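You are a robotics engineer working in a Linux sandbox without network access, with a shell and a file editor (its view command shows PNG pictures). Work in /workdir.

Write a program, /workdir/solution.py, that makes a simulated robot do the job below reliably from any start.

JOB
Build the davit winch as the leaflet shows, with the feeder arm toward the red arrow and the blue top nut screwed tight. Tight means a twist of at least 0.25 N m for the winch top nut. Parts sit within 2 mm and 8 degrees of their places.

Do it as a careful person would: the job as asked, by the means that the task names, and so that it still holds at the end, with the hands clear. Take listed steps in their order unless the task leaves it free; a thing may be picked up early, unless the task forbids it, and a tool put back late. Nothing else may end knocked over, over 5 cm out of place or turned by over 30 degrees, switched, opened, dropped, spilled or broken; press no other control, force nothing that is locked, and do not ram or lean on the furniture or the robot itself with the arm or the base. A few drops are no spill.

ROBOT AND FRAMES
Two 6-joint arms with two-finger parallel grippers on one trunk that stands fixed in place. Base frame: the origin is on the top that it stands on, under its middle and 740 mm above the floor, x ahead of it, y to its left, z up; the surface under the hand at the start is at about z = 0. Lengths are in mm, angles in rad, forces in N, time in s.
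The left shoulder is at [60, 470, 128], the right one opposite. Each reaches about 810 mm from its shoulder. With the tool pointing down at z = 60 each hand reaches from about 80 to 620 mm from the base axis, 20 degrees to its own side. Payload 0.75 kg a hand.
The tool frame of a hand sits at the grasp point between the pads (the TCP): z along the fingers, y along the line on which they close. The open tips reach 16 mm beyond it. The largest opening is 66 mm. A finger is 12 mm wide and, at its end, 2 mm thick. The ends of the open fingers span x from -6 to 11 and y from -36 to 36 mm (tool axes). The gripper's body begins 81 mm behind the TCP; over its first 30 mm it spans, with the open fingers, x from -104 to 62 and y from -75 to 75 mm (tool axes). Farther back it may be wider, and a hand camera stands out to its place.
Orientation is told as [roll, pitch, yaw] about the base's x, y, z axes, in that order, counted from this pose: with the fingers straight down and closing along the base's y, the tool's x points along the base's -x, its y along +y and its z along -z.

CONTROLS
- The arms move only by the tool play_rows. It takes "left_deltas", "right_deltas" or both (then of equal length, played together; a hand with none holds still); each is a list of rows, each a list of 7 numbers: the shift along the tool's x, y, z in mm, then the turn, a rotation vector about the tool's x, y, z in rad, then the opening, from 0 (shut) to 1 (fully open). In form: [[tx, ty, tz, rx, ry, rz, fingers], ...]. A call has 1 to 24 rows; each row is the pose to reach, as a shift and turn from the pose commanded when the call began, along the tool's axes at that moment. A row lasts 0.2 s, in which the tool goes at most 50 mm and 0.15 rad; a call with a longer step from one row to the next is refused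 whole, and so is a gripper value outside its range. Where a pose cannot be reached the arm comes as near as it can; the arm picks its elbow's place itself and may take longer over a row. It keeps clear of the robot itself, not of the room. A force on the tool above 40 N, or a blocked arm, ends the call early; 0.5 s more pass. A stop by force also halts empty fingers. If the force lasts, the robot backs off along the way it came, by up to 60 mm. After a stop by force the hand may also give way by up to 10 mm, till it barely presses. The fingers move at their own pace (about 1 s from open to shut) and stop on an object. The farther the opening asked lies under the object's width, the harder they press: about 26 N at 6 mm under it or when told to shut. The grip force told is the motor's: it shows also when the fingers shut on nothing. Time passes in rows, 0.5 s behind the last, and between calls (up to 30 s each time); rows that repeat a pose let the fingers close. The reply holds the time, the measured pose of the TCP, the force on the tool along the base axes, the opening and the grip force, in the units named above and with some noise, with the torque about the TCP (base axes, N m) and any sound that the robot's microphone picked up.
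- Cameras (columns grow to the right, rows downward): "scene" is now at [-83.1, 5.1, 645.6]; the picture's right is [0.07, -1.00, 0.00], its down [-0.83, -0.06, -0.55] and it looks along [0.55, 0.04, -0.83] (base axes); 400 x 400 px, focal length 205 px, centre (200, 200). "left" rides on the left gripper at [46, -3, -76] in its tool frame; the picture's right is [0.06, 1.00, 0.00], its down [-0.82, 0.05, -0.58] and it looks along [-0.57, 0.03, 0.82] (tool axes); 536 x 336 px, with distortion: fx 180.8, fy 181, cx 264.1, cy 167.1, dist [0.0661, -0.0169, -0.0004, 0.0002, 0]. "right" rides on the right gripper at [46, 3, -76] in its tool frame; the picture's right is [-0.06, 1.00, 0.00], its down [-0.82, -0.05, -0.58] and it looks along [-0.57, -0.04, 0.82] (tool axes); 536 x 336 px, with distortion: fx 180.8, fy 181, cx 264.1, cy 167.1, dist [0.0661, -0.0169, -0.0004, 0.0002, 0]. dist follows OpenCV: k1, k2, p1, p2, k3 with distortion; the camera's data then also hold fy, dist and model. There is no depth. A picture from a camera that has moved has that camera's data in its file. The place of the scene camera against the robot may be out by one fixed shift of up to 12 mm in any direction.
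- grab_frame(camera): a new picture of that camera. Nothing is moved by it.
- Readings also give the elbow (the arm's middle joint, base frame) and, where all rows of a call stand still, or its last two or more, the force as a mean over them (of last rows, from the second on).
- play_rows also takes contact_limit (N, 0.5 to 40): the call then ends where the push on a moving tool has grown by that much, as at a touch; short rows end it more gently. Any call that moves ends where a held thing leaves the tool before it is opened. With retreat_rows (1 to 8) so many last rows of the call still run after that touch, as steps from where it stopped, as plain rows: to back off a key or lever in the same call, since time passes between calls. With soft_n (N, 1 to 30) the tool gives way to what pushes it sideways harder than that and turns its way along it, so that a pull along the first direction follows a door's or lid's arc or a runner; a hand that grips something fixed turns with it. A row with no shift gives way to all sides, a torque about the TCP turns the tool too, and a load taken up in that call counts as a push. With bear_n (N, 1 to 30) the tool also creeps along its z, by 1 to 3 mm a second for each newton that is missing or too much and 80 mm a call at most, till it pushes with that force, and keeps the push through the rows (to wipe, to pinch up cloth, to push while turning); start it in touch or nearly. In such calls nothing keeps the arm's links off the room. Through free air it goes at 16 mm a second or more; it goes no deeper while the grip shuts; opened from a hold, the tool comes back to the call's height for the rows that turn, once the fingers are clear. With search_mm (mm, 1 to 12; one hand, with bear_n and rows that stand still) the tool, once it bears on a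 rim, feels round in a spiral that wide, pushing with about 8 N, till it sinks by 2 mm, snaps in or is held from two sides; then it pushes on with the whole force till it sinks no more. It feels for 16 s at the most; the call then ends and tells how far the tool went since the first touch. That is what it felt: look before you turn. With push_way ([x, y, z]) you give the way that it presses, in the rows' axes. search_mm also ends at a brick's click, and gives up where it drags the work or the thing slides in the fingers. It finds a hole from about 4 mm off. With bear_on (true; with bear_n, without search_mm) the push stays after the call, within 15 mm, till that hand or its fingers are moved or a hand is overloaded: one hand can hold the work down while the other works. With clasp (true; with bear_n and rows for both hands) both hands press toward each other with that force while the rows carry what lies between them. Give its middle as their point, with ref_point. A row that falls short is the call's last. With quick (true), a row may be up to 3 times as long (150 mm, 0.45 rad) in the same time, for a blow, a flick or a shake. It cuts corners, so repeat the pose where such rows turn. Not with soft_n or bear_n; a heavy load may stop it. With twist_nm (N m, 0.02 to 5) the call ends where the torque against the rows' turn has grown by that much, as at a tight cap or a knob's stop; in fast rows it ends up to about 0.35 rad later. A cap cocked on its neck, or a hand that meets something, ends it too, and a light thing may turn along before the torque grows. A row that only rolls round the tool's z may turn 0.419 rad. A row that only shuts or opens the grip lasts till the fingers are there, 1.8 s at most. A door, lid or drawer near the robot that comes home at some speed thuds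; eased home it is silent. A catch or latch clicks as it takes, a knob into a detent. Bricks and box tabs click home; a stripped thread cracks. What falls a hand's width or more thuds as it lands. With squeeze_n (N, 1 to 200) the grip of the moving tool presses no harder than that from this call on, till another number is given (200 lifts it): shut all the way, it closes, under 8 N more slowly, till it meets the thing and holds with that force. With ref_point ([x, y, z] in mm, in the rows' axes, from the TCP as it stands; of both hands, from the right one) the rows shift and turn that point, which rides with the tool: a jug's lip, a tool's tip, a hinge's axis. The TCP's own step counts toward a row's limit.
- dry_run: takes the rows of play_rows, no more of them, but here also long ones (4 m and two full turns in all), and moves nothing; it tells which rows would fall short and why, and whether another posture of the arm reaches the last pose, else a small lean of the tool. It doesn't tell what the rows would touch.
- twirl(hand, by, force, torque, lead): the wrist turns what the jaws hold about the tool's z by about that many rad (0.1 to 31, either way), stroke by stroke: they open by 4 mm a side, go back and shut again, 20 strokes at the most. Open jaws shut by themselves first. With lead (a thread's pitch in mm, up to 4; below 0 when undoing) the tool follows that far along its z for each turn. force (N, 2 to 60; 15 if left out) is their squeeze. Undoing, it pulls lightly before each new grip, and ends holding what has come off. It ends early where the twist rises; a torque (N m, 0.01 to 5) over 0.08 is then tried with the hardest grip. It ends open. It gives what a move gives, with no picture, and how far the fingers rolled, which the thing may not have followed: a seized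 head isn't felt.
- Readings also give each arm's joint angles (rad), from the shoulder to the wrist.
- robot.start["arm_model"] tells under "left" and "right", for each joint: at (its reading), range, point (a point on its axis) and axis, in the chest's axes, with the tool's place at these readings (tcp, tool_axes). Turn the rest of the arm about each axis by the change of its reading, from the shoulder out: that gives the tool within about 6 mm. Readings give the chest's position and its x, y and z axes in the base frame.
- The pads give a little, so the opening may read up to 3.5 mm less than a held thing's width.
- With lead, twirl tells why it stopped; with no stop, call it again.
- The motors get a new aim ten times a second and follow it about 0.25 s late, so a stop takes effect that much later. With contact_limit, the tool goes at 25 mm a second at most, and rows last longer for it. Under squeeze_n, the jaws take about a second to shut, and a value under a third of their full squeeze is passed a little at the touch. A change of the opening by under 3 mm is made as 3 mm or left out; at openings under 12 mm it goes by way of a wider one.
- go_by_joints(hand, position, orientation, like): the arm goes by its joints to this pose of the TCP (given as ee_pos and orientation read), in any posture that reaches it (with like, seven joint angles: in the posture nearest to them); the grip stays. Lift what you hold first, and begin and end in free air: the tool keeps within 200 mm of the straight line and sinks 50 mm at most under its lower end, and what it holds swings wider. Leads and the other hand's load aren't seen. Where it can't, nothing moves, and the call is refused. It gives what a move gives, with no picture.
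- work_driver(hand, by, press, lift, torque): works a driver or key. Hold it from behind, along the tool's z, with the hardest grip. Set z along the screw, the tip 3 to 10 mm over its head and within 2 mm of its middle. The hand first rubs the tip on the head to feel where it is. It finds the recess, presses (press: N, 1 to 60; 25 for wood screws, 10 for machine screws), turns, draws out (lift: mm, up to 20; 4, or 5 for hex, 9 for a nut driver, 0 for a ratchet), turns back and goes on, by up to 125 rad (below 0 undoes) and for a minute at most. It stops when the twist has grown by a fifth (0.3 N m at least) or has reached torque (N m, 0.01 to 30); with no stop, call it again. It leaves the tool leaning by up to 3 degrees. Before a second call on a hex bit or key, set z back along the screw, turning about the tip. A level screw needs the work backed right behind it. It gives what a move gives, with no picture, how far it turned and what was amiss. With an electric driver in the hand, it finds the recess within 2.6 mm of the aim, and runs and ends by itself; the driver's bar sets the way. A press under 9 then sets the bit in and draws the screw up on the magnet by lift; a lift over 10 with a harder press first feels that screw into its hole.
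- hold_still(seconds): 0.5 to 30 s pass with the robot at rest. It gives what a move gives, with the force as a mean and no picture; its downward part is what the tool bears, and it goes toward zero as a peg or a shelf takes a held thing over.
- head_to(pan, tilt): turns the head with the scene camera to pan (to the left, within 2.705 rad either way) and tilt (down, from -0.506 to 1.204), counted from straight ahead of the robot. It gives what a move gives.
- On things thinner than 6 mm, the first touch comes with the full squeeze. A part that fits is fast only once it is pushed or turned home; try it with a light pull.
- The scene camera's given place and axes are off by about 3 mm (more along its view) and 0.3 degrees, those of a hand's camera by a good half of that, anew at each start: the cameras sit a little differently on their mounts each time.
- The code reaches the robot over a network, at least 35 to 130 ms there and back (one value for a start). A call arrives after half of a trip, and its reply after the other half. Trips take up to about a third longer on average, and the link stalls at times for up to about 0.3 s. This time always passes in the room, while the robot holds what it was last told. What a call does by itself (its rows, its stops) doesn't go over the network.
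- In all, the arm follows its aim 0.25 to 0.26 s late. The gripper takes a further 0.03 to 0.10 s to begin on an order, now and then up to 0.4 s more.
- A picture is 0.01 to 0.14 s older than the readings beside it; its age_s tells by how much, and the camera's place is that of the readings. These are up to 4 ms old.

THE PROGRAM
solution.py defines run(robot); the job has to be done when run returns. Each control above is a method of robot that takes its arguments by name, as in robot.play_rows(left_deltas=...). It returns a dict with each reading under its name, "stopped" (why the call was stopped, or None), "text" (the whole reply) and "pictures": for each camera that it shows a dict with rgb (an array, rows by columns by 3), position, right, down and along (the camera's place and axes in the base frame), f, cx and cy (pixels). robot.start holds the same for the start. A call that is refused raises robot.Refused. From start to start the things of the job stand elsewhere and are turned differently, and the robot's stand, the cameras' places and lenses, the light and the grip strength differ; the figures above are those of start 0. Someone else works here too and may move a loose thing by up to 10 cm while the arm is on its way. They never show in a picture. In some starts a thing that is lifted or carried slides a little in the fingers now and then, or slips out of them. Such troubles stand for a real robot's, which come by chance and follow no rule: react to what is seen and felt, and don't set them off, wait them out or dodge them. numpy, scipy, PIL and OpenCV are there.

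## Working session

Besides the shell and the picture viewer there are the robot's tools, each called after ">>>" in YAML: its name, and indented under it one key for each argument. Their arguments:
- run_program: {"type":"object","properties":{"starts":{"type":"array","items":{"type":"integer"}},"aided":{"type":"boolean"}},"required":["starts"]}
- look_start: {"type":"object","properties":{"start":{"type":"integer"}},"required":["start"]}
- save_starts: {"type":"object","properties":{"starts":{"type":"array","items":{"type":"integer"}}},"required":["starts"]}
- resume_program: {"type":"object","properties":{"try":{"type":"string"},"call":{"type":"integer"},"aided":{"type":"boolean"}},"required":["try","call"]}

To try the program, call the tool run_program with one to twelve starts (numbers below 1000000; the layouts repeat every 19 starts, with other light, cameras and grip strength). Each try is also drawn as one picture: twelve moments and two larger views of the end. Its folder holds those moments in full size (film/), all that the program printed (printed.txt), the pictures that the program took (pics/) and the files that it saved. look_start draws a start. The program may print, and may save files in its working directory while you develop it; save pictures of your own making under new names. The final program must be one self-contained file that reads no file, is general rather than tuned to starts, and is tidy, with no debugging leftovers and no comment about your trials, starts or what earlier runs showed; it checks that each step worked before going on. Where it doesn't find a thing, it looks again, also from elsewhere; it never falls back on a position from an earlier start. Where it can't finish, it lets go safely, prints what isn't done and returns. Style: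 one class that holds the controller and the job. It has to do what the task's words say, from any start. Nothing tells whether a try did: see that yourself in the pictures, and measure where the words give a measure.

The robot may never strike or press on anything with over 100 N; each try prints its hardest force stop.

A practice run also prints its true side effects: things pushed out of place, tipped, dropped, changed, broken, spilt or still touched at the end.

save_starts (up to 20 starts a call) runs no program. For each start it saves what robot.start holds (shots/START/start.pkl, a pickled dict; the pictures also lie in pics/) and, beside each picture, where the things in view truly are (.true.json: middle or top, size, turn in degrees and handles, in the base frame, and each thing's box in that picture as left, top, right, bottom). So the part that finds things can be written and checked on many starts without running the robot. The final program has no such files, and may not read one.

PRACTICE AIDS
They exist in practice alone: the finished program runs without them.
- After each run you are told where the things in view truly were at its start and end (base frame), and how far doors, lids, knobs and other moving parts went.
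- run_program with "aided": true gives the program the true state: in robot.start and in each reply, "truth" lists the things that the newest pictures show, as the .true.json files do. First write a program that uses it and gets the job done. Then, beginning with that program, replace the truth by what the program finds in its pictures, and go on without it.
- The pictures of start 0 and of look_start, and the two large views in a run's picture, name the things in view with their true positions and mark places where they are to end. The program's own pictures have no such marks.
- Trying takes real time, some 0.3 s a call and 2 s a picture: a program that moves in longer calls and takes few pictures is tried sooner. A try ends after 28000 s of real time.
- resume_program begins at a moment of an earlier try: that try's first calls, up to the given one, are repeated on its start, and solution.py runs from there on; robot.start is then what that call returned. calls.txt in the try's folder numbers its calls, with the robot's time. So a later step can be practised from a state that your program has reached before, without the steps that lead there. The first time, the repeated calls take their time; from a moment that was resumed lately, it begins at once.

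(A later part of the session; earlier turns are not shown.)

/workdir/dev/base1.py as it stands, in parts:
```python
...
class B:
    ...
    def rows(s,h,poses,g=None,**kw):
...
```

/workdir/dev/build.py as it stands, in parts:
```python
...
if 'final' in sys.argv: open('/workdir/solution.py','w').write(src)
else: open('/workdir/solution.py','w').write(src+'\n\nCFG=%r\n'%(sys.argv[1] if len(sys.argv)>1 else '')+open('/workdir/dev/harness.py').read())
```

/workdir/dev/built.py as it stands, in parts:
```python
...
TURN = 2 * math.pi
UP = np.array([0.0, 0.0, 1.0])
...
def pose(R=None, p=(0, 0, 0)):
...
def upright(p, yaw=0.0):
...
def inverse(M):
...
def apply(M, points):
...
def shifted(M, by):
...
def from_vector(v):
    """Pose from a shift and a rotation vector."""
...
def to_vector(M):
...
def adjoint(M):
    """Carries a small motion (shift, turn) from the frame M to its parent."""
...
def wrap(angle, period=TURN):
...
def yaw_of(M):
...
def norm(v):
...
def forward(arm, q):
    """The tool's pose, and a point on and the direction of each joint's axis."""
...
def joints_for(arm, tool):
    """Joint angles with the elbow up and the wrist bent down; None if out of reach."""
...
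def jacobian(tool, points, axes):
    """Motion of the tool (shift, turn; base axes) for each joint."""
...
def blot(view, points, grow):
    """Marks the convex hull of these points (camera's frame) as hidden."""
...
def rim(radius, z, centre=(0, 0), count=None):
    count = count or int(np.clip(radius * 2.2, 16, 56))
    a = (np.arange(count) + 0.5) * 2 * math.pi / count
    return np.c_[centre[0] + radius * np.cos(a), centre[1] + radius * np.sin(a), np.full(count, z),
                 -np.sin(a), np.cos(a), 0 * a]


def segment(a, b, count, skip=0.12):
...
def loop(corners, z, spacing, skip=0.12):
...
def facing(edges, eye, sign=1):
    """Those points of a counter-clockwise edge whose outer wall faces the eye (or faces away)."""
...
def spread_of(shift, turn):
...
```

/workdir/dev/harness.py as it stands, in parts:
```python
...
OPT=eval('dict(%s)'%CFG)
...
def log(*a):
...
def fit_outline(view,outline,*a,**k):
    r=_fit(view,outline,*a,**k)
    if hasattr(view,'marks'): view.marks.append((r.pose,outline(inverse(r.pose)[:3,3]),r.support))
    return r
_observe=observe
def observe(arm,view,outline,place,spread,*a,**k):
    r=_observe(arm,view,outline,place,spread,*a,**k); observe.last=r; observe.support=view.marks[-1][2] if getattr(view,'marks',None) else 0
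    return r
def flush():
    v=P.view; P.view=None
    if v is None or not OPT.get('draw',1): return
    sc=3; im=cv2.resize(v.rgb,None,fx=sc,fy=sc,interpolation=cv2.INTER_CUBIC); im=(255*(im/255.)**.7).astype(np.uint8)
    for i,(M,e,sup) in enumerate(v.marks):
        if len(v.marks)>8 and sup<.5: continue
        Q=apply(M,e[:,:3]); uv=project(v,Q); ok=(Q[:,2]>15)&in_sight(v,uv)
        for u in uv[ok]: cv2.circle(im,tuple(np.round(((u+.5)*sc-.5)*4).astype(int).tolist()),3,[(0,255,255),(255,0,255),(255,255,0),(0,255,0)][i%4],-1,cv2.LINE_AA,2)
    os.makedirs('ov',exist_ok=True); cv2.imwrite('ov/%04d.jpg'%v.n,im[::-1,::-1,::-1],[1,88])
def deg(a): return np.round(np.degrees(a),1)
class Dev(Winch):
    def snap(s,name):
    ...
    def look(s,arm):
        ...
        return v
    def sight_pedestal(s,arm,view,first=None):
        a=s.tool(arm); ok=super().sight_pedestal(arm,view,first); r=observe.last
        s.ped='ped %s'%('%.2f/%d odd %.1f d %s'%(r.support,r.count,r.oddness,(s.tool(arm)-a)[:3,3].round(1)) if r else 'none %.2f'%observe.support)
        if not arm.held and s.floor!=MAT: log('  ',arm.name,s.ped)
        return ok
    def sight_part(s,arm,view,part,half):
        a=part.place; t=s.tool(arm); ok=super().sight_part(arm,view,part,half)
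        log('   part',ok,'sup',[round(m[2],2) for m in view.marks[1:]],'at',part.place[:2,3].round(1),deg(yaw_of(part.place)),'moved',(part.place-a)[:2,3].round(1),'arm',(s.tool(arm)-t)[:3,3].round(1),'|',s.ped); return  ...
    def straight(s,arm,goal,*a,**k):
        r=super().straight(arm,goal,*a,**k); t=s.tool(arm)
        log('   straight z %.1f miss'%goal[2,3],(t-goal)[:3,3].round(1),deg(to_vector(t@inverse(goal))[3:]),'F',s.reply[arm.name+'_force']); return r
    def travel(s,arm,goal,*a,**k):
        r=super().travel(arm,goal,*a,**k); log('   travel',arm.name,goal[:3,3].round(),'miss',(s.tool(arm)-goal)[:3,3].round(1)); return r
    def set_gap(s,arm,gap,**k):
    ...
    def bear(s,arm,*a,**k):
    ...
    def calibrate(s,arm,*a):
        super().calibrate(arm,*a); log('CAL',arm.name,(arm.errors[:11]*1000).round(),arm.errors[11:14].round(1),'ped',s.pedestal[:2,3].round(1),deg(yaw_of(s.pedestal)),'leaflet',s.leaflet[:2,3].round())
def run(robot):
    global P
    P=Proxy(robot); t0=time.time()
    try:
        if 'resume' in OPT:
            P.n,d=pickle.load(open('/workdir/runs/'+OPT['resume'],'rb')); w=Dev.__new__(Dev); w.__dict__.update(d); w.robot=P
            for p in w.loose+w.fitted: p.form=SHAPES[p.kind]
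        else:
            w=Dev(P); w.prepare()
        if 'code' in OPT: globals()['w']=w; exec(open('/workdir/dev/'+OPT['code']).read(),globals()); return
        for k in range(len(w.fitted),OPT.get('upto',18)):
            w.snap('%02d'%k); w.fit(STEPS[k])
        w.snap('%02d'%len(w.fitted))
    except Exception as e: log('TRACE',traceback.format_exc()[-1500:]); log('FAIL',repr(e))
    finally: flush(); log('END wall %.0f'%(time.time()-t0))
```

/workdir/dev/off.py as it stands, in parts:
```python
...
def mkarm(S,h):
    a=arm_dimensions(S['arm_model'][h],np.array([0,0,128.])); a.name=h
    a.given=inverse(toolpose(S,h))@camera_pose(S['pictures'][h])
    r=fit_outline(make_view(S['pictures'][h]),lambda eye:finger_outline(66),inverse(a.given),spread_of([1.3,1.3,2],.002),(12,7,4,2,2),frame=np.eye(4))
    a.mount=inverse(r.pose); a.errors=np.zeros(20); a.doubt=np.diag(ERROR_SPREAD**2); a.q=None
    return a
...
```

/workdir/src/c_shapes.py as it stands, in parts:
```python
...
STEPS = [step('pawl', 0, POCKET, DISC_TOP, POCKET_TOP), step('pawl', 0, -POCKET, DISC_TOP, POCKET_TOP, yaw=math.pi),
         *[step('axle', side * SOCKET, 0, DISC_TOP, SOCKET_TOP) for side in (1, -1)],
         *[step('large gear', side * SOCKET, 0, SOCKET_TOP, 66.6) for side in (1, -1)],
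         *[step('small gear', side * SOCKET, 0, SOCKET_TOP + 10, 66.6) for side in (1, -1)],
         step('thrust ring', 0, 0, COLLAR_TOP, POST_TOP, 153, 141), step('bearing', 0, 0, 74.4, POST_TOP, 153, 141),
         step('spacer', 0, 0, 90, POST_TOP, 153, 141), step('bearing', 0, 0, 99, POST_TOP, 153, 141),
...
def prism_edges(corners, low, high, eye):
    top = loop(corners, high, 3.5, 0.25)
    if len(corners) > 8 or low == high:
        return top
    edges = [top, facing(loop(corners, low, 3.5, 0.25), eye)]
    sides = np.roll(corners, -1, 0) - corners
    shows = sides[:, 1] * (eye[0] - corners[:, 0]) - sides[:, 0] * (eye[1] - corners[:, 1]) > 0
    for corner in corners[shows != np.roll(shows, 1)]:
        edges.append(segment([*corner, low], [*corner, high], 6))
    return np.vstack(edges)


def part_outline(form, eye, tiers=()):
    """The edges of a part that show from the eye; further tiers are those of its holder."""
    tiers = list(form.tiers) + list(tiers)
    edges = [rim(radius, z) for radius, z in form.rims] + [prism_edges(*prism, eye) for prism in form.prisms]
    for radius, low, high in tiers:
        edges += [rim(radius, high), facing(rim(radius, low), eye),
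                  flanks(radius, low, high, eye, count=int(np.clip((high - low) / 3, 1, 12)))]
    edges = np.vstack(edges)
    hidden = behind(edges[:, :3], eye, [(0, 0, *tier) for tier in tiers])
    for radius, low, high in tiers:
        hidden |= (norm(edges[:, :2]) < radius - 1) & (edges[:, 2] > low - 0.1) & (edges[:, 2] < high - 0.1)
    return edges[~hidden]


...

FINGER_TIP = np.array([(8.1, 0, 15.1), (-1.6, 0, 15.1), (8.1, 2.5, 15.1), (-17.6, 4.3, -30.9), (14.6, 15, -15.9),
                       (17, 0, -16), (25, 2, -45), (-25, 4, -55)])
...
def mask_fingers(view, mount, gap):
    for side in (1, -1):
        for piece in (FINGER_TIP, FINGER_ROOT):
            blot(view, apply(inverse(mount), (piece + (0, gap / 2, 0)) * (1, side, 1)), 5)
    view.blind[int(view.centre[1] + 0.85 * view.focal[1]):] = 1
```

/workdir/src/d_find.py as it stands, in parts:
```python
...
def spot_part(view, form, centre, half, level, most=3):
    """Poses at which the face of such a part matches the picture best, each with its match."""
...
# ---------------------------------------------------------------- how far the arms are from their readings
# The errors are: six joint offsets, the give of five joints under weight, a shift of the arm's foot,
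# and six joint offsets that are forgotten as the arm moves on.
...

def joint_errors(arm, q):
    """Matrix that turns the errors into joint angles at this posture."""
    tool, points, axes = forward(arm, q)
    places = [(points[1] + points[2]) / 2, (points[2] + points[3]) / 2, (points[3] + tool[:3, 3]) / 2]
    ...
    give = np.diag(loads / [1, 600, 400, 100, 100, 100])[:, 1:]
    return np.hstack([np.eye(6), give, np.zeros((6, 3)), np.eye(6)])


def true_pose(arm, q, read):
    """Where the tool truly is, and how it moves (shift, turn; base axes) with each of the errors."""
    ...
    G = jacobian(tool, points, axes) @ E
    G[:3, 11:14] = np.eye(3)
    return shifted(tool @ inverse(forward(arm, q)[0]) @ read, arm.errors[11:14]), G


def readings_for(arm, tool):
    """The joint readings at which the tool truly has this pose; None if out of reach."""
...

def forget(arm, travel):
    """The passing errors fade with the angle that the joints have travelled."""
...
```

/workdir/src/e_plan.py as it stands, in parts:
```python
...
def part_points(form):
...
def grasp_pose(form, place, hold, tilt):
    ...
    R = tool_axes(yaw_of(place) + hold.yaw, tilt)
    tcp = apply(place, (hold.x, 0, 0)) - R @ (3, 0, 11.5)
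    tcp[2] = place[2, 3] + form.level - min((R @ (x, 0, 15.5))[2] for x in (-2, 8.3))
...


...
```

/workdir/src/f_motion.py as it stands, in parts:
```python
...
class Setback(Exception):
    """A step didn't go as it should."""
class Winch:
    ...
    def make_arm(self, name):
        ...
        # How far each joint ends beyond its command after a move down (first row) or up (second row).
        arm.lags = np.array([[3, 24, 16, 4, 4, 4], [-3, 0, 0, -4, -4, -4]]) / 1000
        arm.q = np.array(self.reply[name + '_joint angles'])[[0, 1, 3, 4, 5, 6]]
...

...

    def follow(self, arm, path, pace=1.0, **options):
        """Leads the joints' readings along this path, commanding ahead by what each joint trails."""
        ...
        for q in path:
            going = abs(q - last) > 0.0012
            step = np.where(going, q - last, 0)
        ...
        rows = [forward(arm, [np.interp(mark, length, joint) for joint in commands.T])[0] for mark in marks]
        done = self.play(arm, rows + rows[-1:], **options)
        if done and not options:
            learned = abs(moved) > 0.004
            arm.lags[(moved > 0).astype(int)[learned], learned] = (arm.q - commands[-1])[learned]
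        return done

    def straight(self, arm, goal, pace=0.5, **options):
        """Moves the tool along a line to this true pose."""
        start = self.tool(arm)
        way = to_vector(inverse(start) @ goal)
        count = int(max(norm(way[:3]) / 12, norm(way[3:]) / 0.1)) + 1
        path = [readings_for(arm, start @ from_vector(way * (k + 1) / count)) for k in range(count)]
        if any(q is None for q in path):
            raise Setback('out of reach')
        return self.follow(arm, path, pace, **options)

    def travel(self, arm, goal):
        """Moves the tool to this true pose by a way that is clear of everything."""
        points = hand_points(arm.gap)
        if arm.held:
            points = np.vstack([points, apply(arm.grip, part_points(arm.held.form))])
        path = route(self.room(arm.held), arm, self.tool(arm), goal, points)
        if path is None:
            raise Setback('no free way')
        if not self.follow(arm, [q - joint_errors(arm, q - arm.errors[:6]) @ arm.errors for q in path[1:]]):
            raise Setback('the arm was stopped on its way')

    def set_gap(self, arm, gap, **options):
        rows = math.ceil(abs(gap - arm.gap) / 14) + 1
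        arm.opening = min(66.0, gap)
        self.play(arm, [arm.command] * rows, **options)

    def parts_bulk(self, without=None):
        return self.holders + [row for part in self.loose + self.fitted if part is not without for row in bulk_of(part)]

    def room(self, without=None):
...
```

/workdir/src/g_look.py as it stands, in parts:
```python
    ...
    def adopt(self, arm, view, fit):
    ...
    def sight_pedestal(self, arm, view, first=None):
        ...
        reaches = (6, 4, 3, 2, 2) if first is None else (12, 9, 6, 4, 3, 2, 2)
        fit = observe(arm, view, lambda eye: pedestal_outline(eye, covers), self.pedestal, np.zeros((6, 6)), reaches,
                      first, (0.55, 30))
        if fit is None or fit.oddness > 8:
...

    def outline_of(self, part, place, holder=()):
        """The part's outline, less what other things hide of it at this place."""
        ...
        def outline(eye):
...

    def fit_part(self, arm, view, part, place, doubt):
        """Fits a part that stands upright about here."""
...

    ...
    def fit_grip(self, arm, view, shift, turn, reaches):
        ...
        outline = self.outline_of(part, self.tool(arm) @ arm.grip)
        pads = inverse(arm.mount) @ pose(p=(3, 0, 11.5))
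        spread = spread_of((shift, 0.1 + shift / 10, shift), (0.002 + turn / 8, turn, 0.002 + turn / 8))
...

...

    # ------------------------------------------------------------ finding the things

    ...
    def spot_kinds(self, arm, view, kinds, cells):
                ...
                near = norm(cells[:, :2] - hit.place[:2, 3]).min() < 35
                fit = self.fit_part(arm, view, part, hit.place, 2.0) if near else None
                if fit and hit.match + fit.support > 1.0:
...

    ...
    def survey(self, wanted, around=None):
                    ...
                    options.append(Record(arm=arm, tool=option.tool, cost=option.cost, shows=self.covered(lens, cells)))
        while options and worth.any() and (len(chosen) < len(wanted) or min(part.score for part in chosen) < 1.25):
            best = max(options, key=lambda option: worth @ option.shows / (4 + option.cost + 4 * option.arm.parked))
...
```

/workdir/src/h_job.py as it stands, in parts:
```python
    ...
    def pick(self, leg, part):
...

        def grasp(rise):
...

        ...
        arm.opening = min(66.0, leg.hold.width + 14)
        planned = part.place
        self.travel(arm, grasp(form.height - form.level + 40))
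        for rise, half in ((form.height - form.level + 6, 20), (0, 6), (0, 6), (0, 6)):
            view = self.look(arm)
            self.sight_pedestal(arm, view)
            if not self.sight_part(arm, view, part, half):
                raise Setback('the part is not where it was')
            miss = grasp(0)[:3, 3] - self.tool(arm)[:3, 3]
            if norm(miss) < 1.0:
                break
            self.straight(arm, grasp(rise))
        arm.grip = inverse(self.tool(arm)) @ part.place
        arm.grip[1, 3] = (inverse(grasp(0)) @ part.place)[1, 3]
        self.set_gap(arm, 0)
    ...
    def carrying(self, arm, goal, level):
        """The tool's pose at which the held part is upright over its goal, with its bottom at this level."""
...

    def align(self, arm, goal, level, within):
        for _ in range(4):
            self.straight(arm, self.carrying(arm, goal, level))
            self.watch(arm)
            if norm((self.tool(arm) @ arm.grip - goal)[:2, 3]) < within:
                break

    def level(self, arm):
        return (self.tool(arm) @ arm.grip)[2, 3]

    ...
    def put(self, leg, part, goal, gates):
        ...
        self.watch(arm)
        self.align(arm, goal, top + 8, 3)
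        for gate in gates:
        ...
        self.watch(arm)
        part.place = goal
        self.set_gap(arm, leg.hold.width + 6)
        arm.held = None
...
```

View /tmp/m1.png

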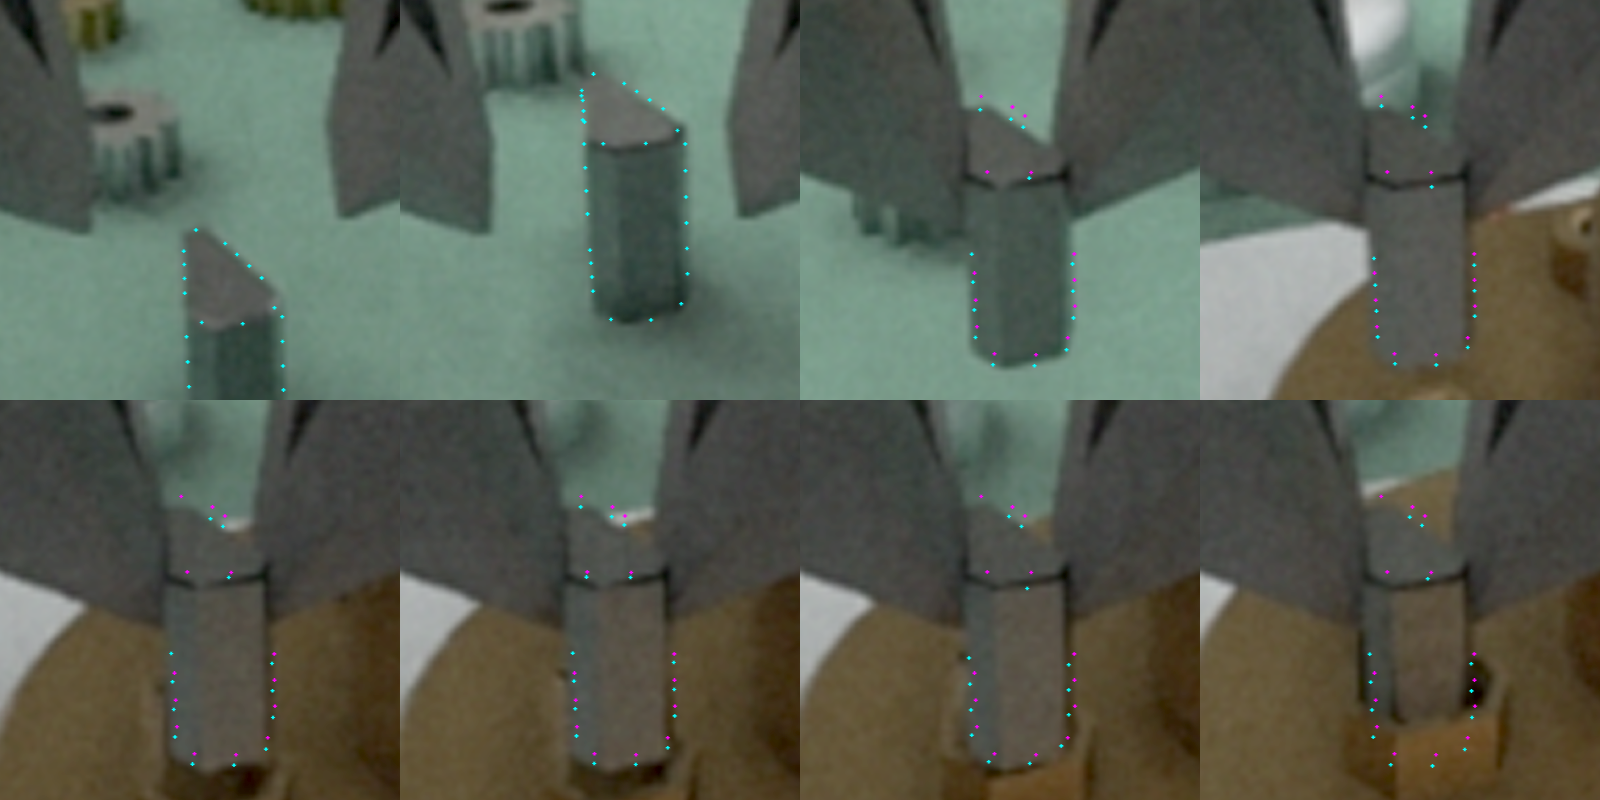

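```bash
cd /workdir && python3 - <<'E'
p='src/c_shapes.py'; s=open(p).read()
s=s.replace('''    top = loop(corners, high, 3.5, 0.25)
    if len(corners) > 8 or low == high:
        return top
    edges = [top, facing(loop(corners, low, 3.5, 0.25), eye)]''','''    if len(corners) > 8 or low == high:
        return loop(corners, high, 3.5, 0.25)
    edges = [loop(corners, high, 1.2, 0.2), facing(loop(corners, low, 1.2, 0.2), eye)]''')
s=s.replace("segment([*corner, low], [*corner, high], 6)","segment([*corner, low], [*corner, high], 12, 0.07)")
s=s.replace("count=int(np.clip((high - low) / 3, 1, 12))","count=int(np.clip((high - low) / 1.8, 1, 18))")
s=s.replace("np.clip(radius * 2.2, 16, 56)","np.clip(radius * 2.4, 20, 56)")
s=s.replace("(1, side, 1)), 5)","(1, side, 1)), 3)")
open(p,'w').write(s)

p='src/d_find.py'; s=open(p).read()
a=s.index("# The errors are:"); b=s.index("def joint_errors")
s=s[:a]+'''# The errors are: six joint offsets, the give of five joints under weight, a shift of the arm's foot, six joint
# offsets that are forgotten as the arm moves on, and the shift and turn of the loose part that is being watched.

ERROR_SPREAD = np.r_[0.02, 0.012, 0.012, 0.035, 0.035, 0.045, np.full(5, 0.006), 14.0, 14.0, 2.0,
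                     0.0012, 0.0012, 0.0012, 0.002, 0.002, 0.002, np.zeros(3)]
FOOT, PASSING, WATCHED = slice(11, 14), slice(14, 20), slice(20, 23)


'''+s[b:]
s=s.replace("np.zeros((6, 3)), np.eye(6)])","np.zeros((6, 3)), np.eye(6), np.zeros((6, 3))])").replace("G[:3, 11:14]","G[:3, FOOT]")
a=s.index("def observe("); b=s.index("def forget(")
s=s[:a]+'''def depth_doubt(form, seen_at):
    """A small part's distance is hard to tell from its size: the spread along the ray, in the part's frame."""
    ray = inverse(seen_at)[:3, 3] - form.height / 2 * UP
    along = np.r_[ray * (0.003 + 0.0011 * norm(ray) / max(form.radius, form.height / 3)), 0, 0, 0]
    return np.outer(along, along)


def observe(arm, view, outline, place, reaches, least, first=None, form=None):
    """Fits the pedestal or a part that is expected at place, and refines the errors from it. None if it doesn't fit."""
    tool, G = true_pose(arm, view.joints, view.read)
    camera = tool @ arm.mount
    expected = inverse(camera) @ place
    G = -adjoint(inverse(place) @ pose(p=tool[:3, 3])) @ G
    jitter = adjoint(inverse(place) @ camera)
    noise = jitter @ spread_of(0.1, 0.0007) @ jitter.T
    if form:
        G[[0, 1, 5], WATCHED] = np.eye(3)
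        noise += depth_doubt(form, expected) + spread_of((0.1, 0.1, 0.15), (0.006, 0.006, 0.01))
    total = G @ arm.doubt @ G.T + noise
    fit = fit_outline(view, outline, expected, total, reaches, None if first is None else inverse(camera) @ first)
    if fit.support < least[0] or fit.count < least[1]:
        return None
    surprise = np.linalg.solve(total, to_vector(inverse(expected) @ fit.pose))
    gain = np.linalg.solve(total, G @ arm.doubt).T
    fit.errors = arm.errors + arm.doubt @ G.T @ surprise
    fit.doubt = arm.doubt - gain @ (total - 3 * fit.spread @ np.linalg.solve(total + 2 * fit.spread, total)) @ gain.T
    fit.doubt = (fit.doubt + fit.doubt.T) / 2
    x, y, yaw = fit.errors[WATCHED]
    fit.place, fit.errors[WATCHED] = place @ upright((x, y, 0), yaw), 0
    fit.oddness = math.sqrt(max(0.0, surprise @ total @ surprise))
    return fit


def watch_anew(arm, form, doubt):
    """Starts to watch a part whose place is known to about doubt."""
    arm.doubt[WATCHED] = arm.doubt[:, WATCHED] = 0
    arm.doubt[WATCHED, WATCHED] = np.diag([doubt, doubt, 0.15 if form.period else 1e-4]) ** 2


'''+s[b:]
open(p,'w').write(s)
for f in ('d_find','e_plan','f_motion','g_look','h_job'):
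    p=f'src/{f}.py'; s=open(p).read(); s=s.replace("errors[11:14]","errors[FOOT]"); open(p,'w').write(s)

p='src/f_motion.py'; s=open(p).read()
s=s.replace("np.array([[3, 24, 16, 4, 4, 4], [-3, 0, 0, -4, -4, -4]]) / 1000","np.array([[2.5, 19, 11, 2, 5, 3], [-2.5, -8, -9, -6, -4, -2]]) / 1000")
a=s.index("        done = self.play(arm, rows + rows[-1:], **options)"); b=s.index("    def travel(")
s=s[:a]+'''        done = self.play(arm, rows + rows[-1:], **options)
        if done and learn:
            joints = np.flatnonzero(abs(moved) > 0.008)
            ways = (moved[joints] > 0).astype(int)
            surprise = (arm.q - commands[-1])[joints] - arm.lags[ways, joints]
            arm.lags[ways, joints] += np.array([0.2, 0.5, 0.5, 0.2, 0.2, 0.2])[joints] * np.clip(surprise, -0.012, 0.012)
        return done

    def straight(self, arm, goal, pace=0.5, learn=True, **options):
        """Moves the tool along a line to this true pose."""
        start = self.tool(arm)
        way = to_vector(inverse(start) @ goal)
        count = int(max(norm(way[:3]) / 12, norm(way[3:]) / 0.1)) + 1
        path = [readings_for(arm, start @ from_vector(way * (k + 1) / count)) for k in range(count)]
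        if any(q is None for q in path):
            raise Setback('out of reach')
        return self.follow(arm, path, pace, learn, **options)

    def nudge(self, arm, goal, point, learn=True):
        """A short, exact move of a point on the tool. A joint that would have to turn back is spared where it can be."""
        tool = self.tool(arm)
        weights = 1 / np.array([0.4, 0.4, 0.8, 0.012, 0.012, 0.015])
        wanted = weights * np.r_[apply(goal, point) - apply(tool, point), to_vector(goal @ inverse(tool))[3:]]
        if norm(wanted / weights) > 30:
            return self.straight(arm, goal, learn=learn)
        read, points, axes = forward(arm, arm.q)
        J = weights[:, None] * jacobian(pose(p=apply(read, point)), points, axes)
        lag, options = arm.q - joints_for(arm, arm.command), []
        for used in np.ndindex((2,) * 6):
            step = np.linalg.lstsq(J * used, wanted, rcond=1e-9)[0]
            play = abs(np.where(step > 0, arm.lags[1], arm.lags[0]) - lag)
            options.append((norm(J @ step - wanted) ** 2 + norm(used * norm(J.T) * (0.12 * play + 0.0005)) ** 2, step))
        return self.follow(arm, [arm.q + min(options, key=lambda option: option[0])[1]], 0.3, learn)

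'''+s[b:]
s=s.replace("def follow(self, arm, path, pace=1.0, **options):","def follow(self, arm, path, pace=1.0, learn=True, **options):").replace("going = abs(q - last) > 0.0012","going = abs(q - last) > (0.0015 if len(path) > 1 else 1e-5)")
open(p,'w').write(s)

p='src/g_look.py'; s=open(p).read()
s=s.replace('''self.pedestal, np.zeros((6, 6)), reaches,
                      first, (0.55, 30))''','''self.pedestal, reaches, (0.55, 30), first)''')
a=s.index("    def fit_part("); b=s.index("    # ------------------------------------------------------------ finding the things")
s=s[:a]+'''    def fit_part(self, arm, view, part, place, doubt=None):
        """Fits a part that stands upright about here; with doubt, whatever was seen of it before is set aside."""
        if doubt:
            watch_anew(arm, part.form, doubt)
        return observe(arm, view, self.outline_of(part, place, part.holder), place, (4, 3, 2, 1.5), (0.45, 10),
                       form=part.form)

    def settle(self, arm, view, part, fit):
        self.adopt(arm, view, fit)
        yaw, period = yaw_of(part.place), part.form.period
        part.place = upright(fit.place[:3, 3], yaw + (period and wrap(yaw_of(fit.place) - yaw, period)))

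    def spot_again(self, arm, view, part, half):
        """Finds the part within half of where it was last seen. False if it isn't there."""
        fits = []
        for hit in spot_part(view, part.form, part.place[:2, 3], half, part.place[2, 3], 2):
            fit = self.fit_part(arm, view, part, hit.place, 2.5)
            if fit and hit.match + fit.support > 0.95:
                fits.append(fit)
        if fits:
            self.settle(arm, view, part, max(fits, key=lambda fit: fit.support))
        return bool(fits)

    def follow_part(self, arm, part):
        """Looks at the part that the hand is nearing."""
        view = self.look(arm)
        self.sight_pedestal(arm, view)
        fit = self.fit_part(arm, view, part, part.place)
        if fit and fit.oddness < 5 and fit.support > 0.6:
            self.settle(arm, view, part, fit)
        elif not self.spot_again(arm, view, part, 8):
            raise Setback('the part is not where it was')

    def fit_grip(self, arm, view, shift, turn, reaches):
        """Fits the held part between the fingers, where it can slide and tip but not move sideways."""
        form = arm.held.form
        carry = adjoint(inverse(arm.grip) @ pose(p=(3, 0, 11.5)))
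        spread = carry @ spread_of((shift, 0.05 + shift / 6, shift), (turn / 6, turn, turn / 6)) @ carry.T
        spread += spread_of(0.01, (1e-4, 1e-4, 3 * turn if 0 < form.period < TURN else turn / 2))
        expected = inverse(arm.mount) @ arm.grip @ arm.illusion
        total = spread + depth_doubt(form, expected)
        fit = fit_outline(view, self.outline_of(arm.held, self.tool(arm) @ arm.grip), expected, total, reaches)
        fit.grip = arm.grip @ from_vector(spread @ np.linalg.solve(total, to_vector(inverse(expected) @ fit.pose)))
        return fit

    def watch(self, arm, fresh=False):
        """Looks how the held part sits in the fingers, and where the hand is against the pedestal."""
        view = self.look(arm)
        fit = self.fit_grip(arm, view, *((0.5, 0.01, (4, 3, 2, 1.5)) if fresh else (0.05, 0.001, (2, 1.5))))
        slid = self.fit_grip(arm, view, 3.0, 0.12, (8, 6, 4, 3, 2, 1.5))
        if slid.support > fit.support + 0.2:
            fit, fresh = slid, True
        if fit.support < 0.3:
            raise Setback('the part is not in the hand')
        if fresh:
            arm.grip, arm.illusion = fit.grip, inverse(fit.grip) @ arm.mount @ fit.pose
        blot(view, apply(fit.pose, part_points(arm.held.form)), 5)
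        return self.sight_pedestal(arm, view)

'''+s[b:]
s=s.replace("self.fit_part(arm, view, part, hit.place, 2.0) if near","self.fit_part(arm, view, part, hit.place, 2.5) if near")
s=s.replace("min(part.score for part in chosen) < 1.25","min(part.score for part in chosen) < 1.15")
open(p,'w').write(s)

p='src/h_job.py'; s=open(p).read()
a=s.index("        planned = part.place"); b=s.index("        arm.grip = inverse(self.tool(arm)) @ part.place")
s=s[:a]+'''        self.travel(arm, grasp(form.height - form.level + 40))
        view = self.look(arm)
        self.sight_pedestal(arm, view)
        if not self.spot_again(arm, view, part, 20):
            raise Setback('the part is not where it was')
        for rise in (form.height - form.level + 8, 4, 0, 0, 0):
            self.nudge(arm, grasp(rise), PADS)
            self.follow_part(arm, part)
            if norm(apply(grasp(0), PADS) - apply(self.tool(arm), PADS)) < 1.3:
                break
        arm.illusion = np.eye(4)
'''+s[b:]
a=s.index("    def align("); b=s.index("    def level(")
s=s[:a]+'''    def align(self, arm, goal, level, within):
        for _ in range(4):
            self.nudge(arm, self.carrying(arm, goal, level), arm.grip[:3, 3])
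            self.watch(arm)
            if norm((self.tool(arm) @ arm.grip - goal)[:2, 3]) < within:
                break

'''+s[b:]
a=s.index("        self.align(arm, goal, top + 8, 3)"); b=s.index("        part.place = goal")
s=s[:a]+'''        self.align(arm, goal, top + 10, 4)
        self.align(arm, goal, top + 5, 2)
        for gate in gates:
            if self.level(arm) < gate - 2:
                continue
            self.align(arm, goal, gate + 2, 1.0)
            self.bear(arm, 8, search_mm=3)
            self.watch(arm)
        if self.level(arm) > goal[2, 3] + 1:
            self.straight(arm, self.carrying(arm, goal, goal[2, 3] - 0.5), 0.25, learn=False)
        self.watch(arm)
'''+s[b:]
s=s.replace("self.set_gap(arm, leg.hold.width + 6)","self.set_gap(arm, leg.hold.width + (6 if gates else 14))")
open(p,'w').write(s)
p='src/e_plan.py'; s=open(p).read()
s=s.replace("R @ (3, 0, 11.5)","R @ PADS"); open(p,'w').write(s)
p='src/g_look.py'; s=open(p).read()
s=s.replace("pose(p=(3, 0, 11.5))","pose(p=PADS)"); open(p,'w').write(s)
p='src/c_shapes.py'; s=open(p).read()
s=s.replace("FINGER_TIP =","PADS = np.array([3.0, 0.0, 11.5])\nFINGER_TIP ="); open(p,'w').write(s)

p='dev/harness.py'; s=open(p).read()
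s=s.replace("view.marks.append((r.pose,outline(inverse(r.pose)[:3,3]),r.support))","view.marks.append((r.pose,outline(inverse(r.pose)[:3,3]),r.support,view.blind.copy()))")
s=s.replace("for i,(M,e,sup) in enumerate(v.marks):","for i,(M,e,sup,v.blind) in enumerate(v.marks):")
a=s.index("    def sight_part("); b=s.index("    def straight(")
s=s[:a]+'''    def settle(s,arm,view,part,fit):
        a=part.place; t=s.tool(arm); super().settle(arm,view,part,fit)
        log('   part %.2f/%d odd %.1f'%(fit.support,fit.count,fit.oddness),'at',part.place[:2,3].round(1),deg(yaw_of(part.place)),'moved',(part.place-a)[:2,3].round(1),'arm',(s.tool(arm)-t)[:3,3].round(1),'|',s.ped)
    def nudge(s,arm,goal,point,*a,**k):
        r=super().nudge(arm,goal,point,*a,**k); t=s.tool(arm)
        log('   nudge z %.1f miss'%apply(goal,point)[2],(apply(t,point)-apply(goal,point)).round(1),deg(to_vector(t@inverse(goal))[3:])); return r
'''+s[b:]
s=s.replace("w.snap('%02d'%k); w.fit(STEPS[k])","""w.snap('%02d'%k)
            try: w.fit(STEPS[k])
            except Setback as e:
                log('FAIL',k,repr(e))
                if not OPT.get('goon'): raise
                for arm in w.arms:
                    if not arm.parked:
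                        w.set_gap(arm,min(66,arm.gap+8)); arm.held=None; w.straight(arm,shifted(w.tool(arm),30*UP))
                part=min((p for p in w.loose if p.kind==STEPS[k].kind),key=lambda p:p.shade); w.loose=[p for p in w.loose if p is not part]; part.place=w.pedestal@STEPS[k].seat; w.fitted.append(part)""")
s=s.replace("    def sight_pedestal(s,arm,view,first=None):","    ped=''\n    def sight_pedestal(s,arm,view,first=None):")
open(p,'w').write(s)
E
sed -i 's/a.errors=np.zeros(20)/a.errors=np.zeros(23)/' dev/off.py
cat > dev/lg.sh <<'E'
#!/bin/bash
# lg.sh run from to
awk -v a=${2:-0} -v b=${3:-99999} '$1+0>=a && $1+0<=b || $1+0==0' /workdir/runs/$1*/log.txt | sed 's/  */ /g; s/\[ /[/g; s/ \]/]/g; s/\. /  /g; s/\.\]/]/g; s/  */ /g; s/-0\([] ]\)/0\1/g; s/; the commanded pose is now the measured one//; s/CALL play_rows//; s/.push_way.: [^]]*\],*//; s/stopped: stopped in row//' | cut -c1-${W:-190}
E
chmod +x dev/lg.sh; python3 dev/build.py "goon=1"
```

```text
(no output)
```

>>> run_program:
  starts: [0]

```text
start 0: the program ran to its end; ended at 756 s after 418 calls; force stops 7, the hardest at 50 N; side effects: none; picture: runs/012_start0/film.png
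truly, at the start (base frame, mm): gear axle middle [339.0, -120.0, 25.0], turned 45.0 degrees; large winch gear middle [297.0, -163.0, 14.0], turned 45.0 degrees; small winch gear middle [251.0, -209.0, 14.0], turned 45.0 degrees; gear axle middle [297.0, -78.0, 25.0], turned 45.0 degrees; large winch gear middle [255.0, -120.0, 14.0], turned 45.0 degrees; small winch gear middle [209.0, -166.0, 14.0], turned 45.0 degrees; thrust ring middle [233.0, -28.0, 13.0], turned 45.0 degrees; roller bearing middle [177.0, -85.0, 17.0], turned 45.0 degrees; bearing spacer middle [124.0, -138.0, 14.0], turned 45.0 degrees; roller bearing middle [124.0, -32.0, 17.0], turned 45.0 degrees; winch drum middle [453.0, 240.0, 49.0], turned 45.0 degrees; black tailing jaw middle [544.0, 106.0, 16.0], turned 45.0 degrees; grey tailing jaw middle [619.0, 180.0, 16.0], turned 45.0 degrees; line feeder arm middle [590.0, 300.0, 30.0], turned 45.0 degrees; winch spindle middle [182.0, 30.0, 58.0], turned 45.0 degrees; winch top nut middle [679.0, 240.0, 16.0], turned 45.0 degrees
truly, at the end (base frame, mm): large winch gear middle [320.0, 75.0, 42.0], turned -32.0 degrees; small winch gear middle [336.0, 50.0, 51.0], turned 18.0 degrees; winch pawl middle [206.0, -242.0, 13.0], turned 39.0 degrees; large winch gear middle [255.0, -120.0, 14.0], turned 45.0 degrees; small winch gear middle [203.0, -163.0, 14.0], turned 36.0 degrees; thrust ring middle [247.0, -21.0, 13.0], turned 38.0 degrees; roller bearing middle [177.0, -86.0, 17.0], turned 47.0 degrees; bearing spacer middle [358.0, 74.0, 73.0], turned -78.0 degrees; roller bearing middle [123.0, -32.0, 17.0], turned 44.0 degrees; winch drum middle [520.0, 162.0, 49.0], turned 90.0 degrees; black tailing jaw middle [566.0, 79.0,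 16.0], turned 39.0 degrees; grey tailing jaw middle [619.0, 180.0, 16.0], turned 45.0 degrees; line feeder arm middle [565.0, 337.0, 25.0], turned 22.0 degrees; winch spindle middle [358.0, 75.0, 125.0], turned 37.0 degrees; winch top nut middle [133.0, -13.0, 27.0], turned -65.0 degrees; winch pedestal middle [358.0, 74.0, 85.0], turned 45.0 degrees
63 159.9 FAIL 1 Setback('the part is not where it was')
145 305.3 FAIL 4 Setback('the fingers missed the part')
198 387.6 FAIL 6 Setback('the part is not where it was')
228 447.1 FAIL 7 Setback('the part is not in the hand')
245 478.1 FAIL 8 Setback('the fingers missed the part')
247 481.7 FAIL 9 Setback('no free way')
279 545.3 FAIL 10 Setback('the part is not in the hand')
288 564.9 FAIL 11 Setback('the part is not where it was')
303 588.6 FAIL 12 Setback('the fingers missed the part')
306 594.5 FAIL 13 Setback('the arm was stopped on its way')
309 600.4 FAIL 14 Setback('the arm was stopped on its way')
326 622.4 FAIL 15 Setback('the part is not in the hand')
373 693.0 FAIL 16 Setback('the part is not in the hand')
416 752.6 FAIL 17 Setback('the part is not where it was')
418 756.0 END wall 3249
```

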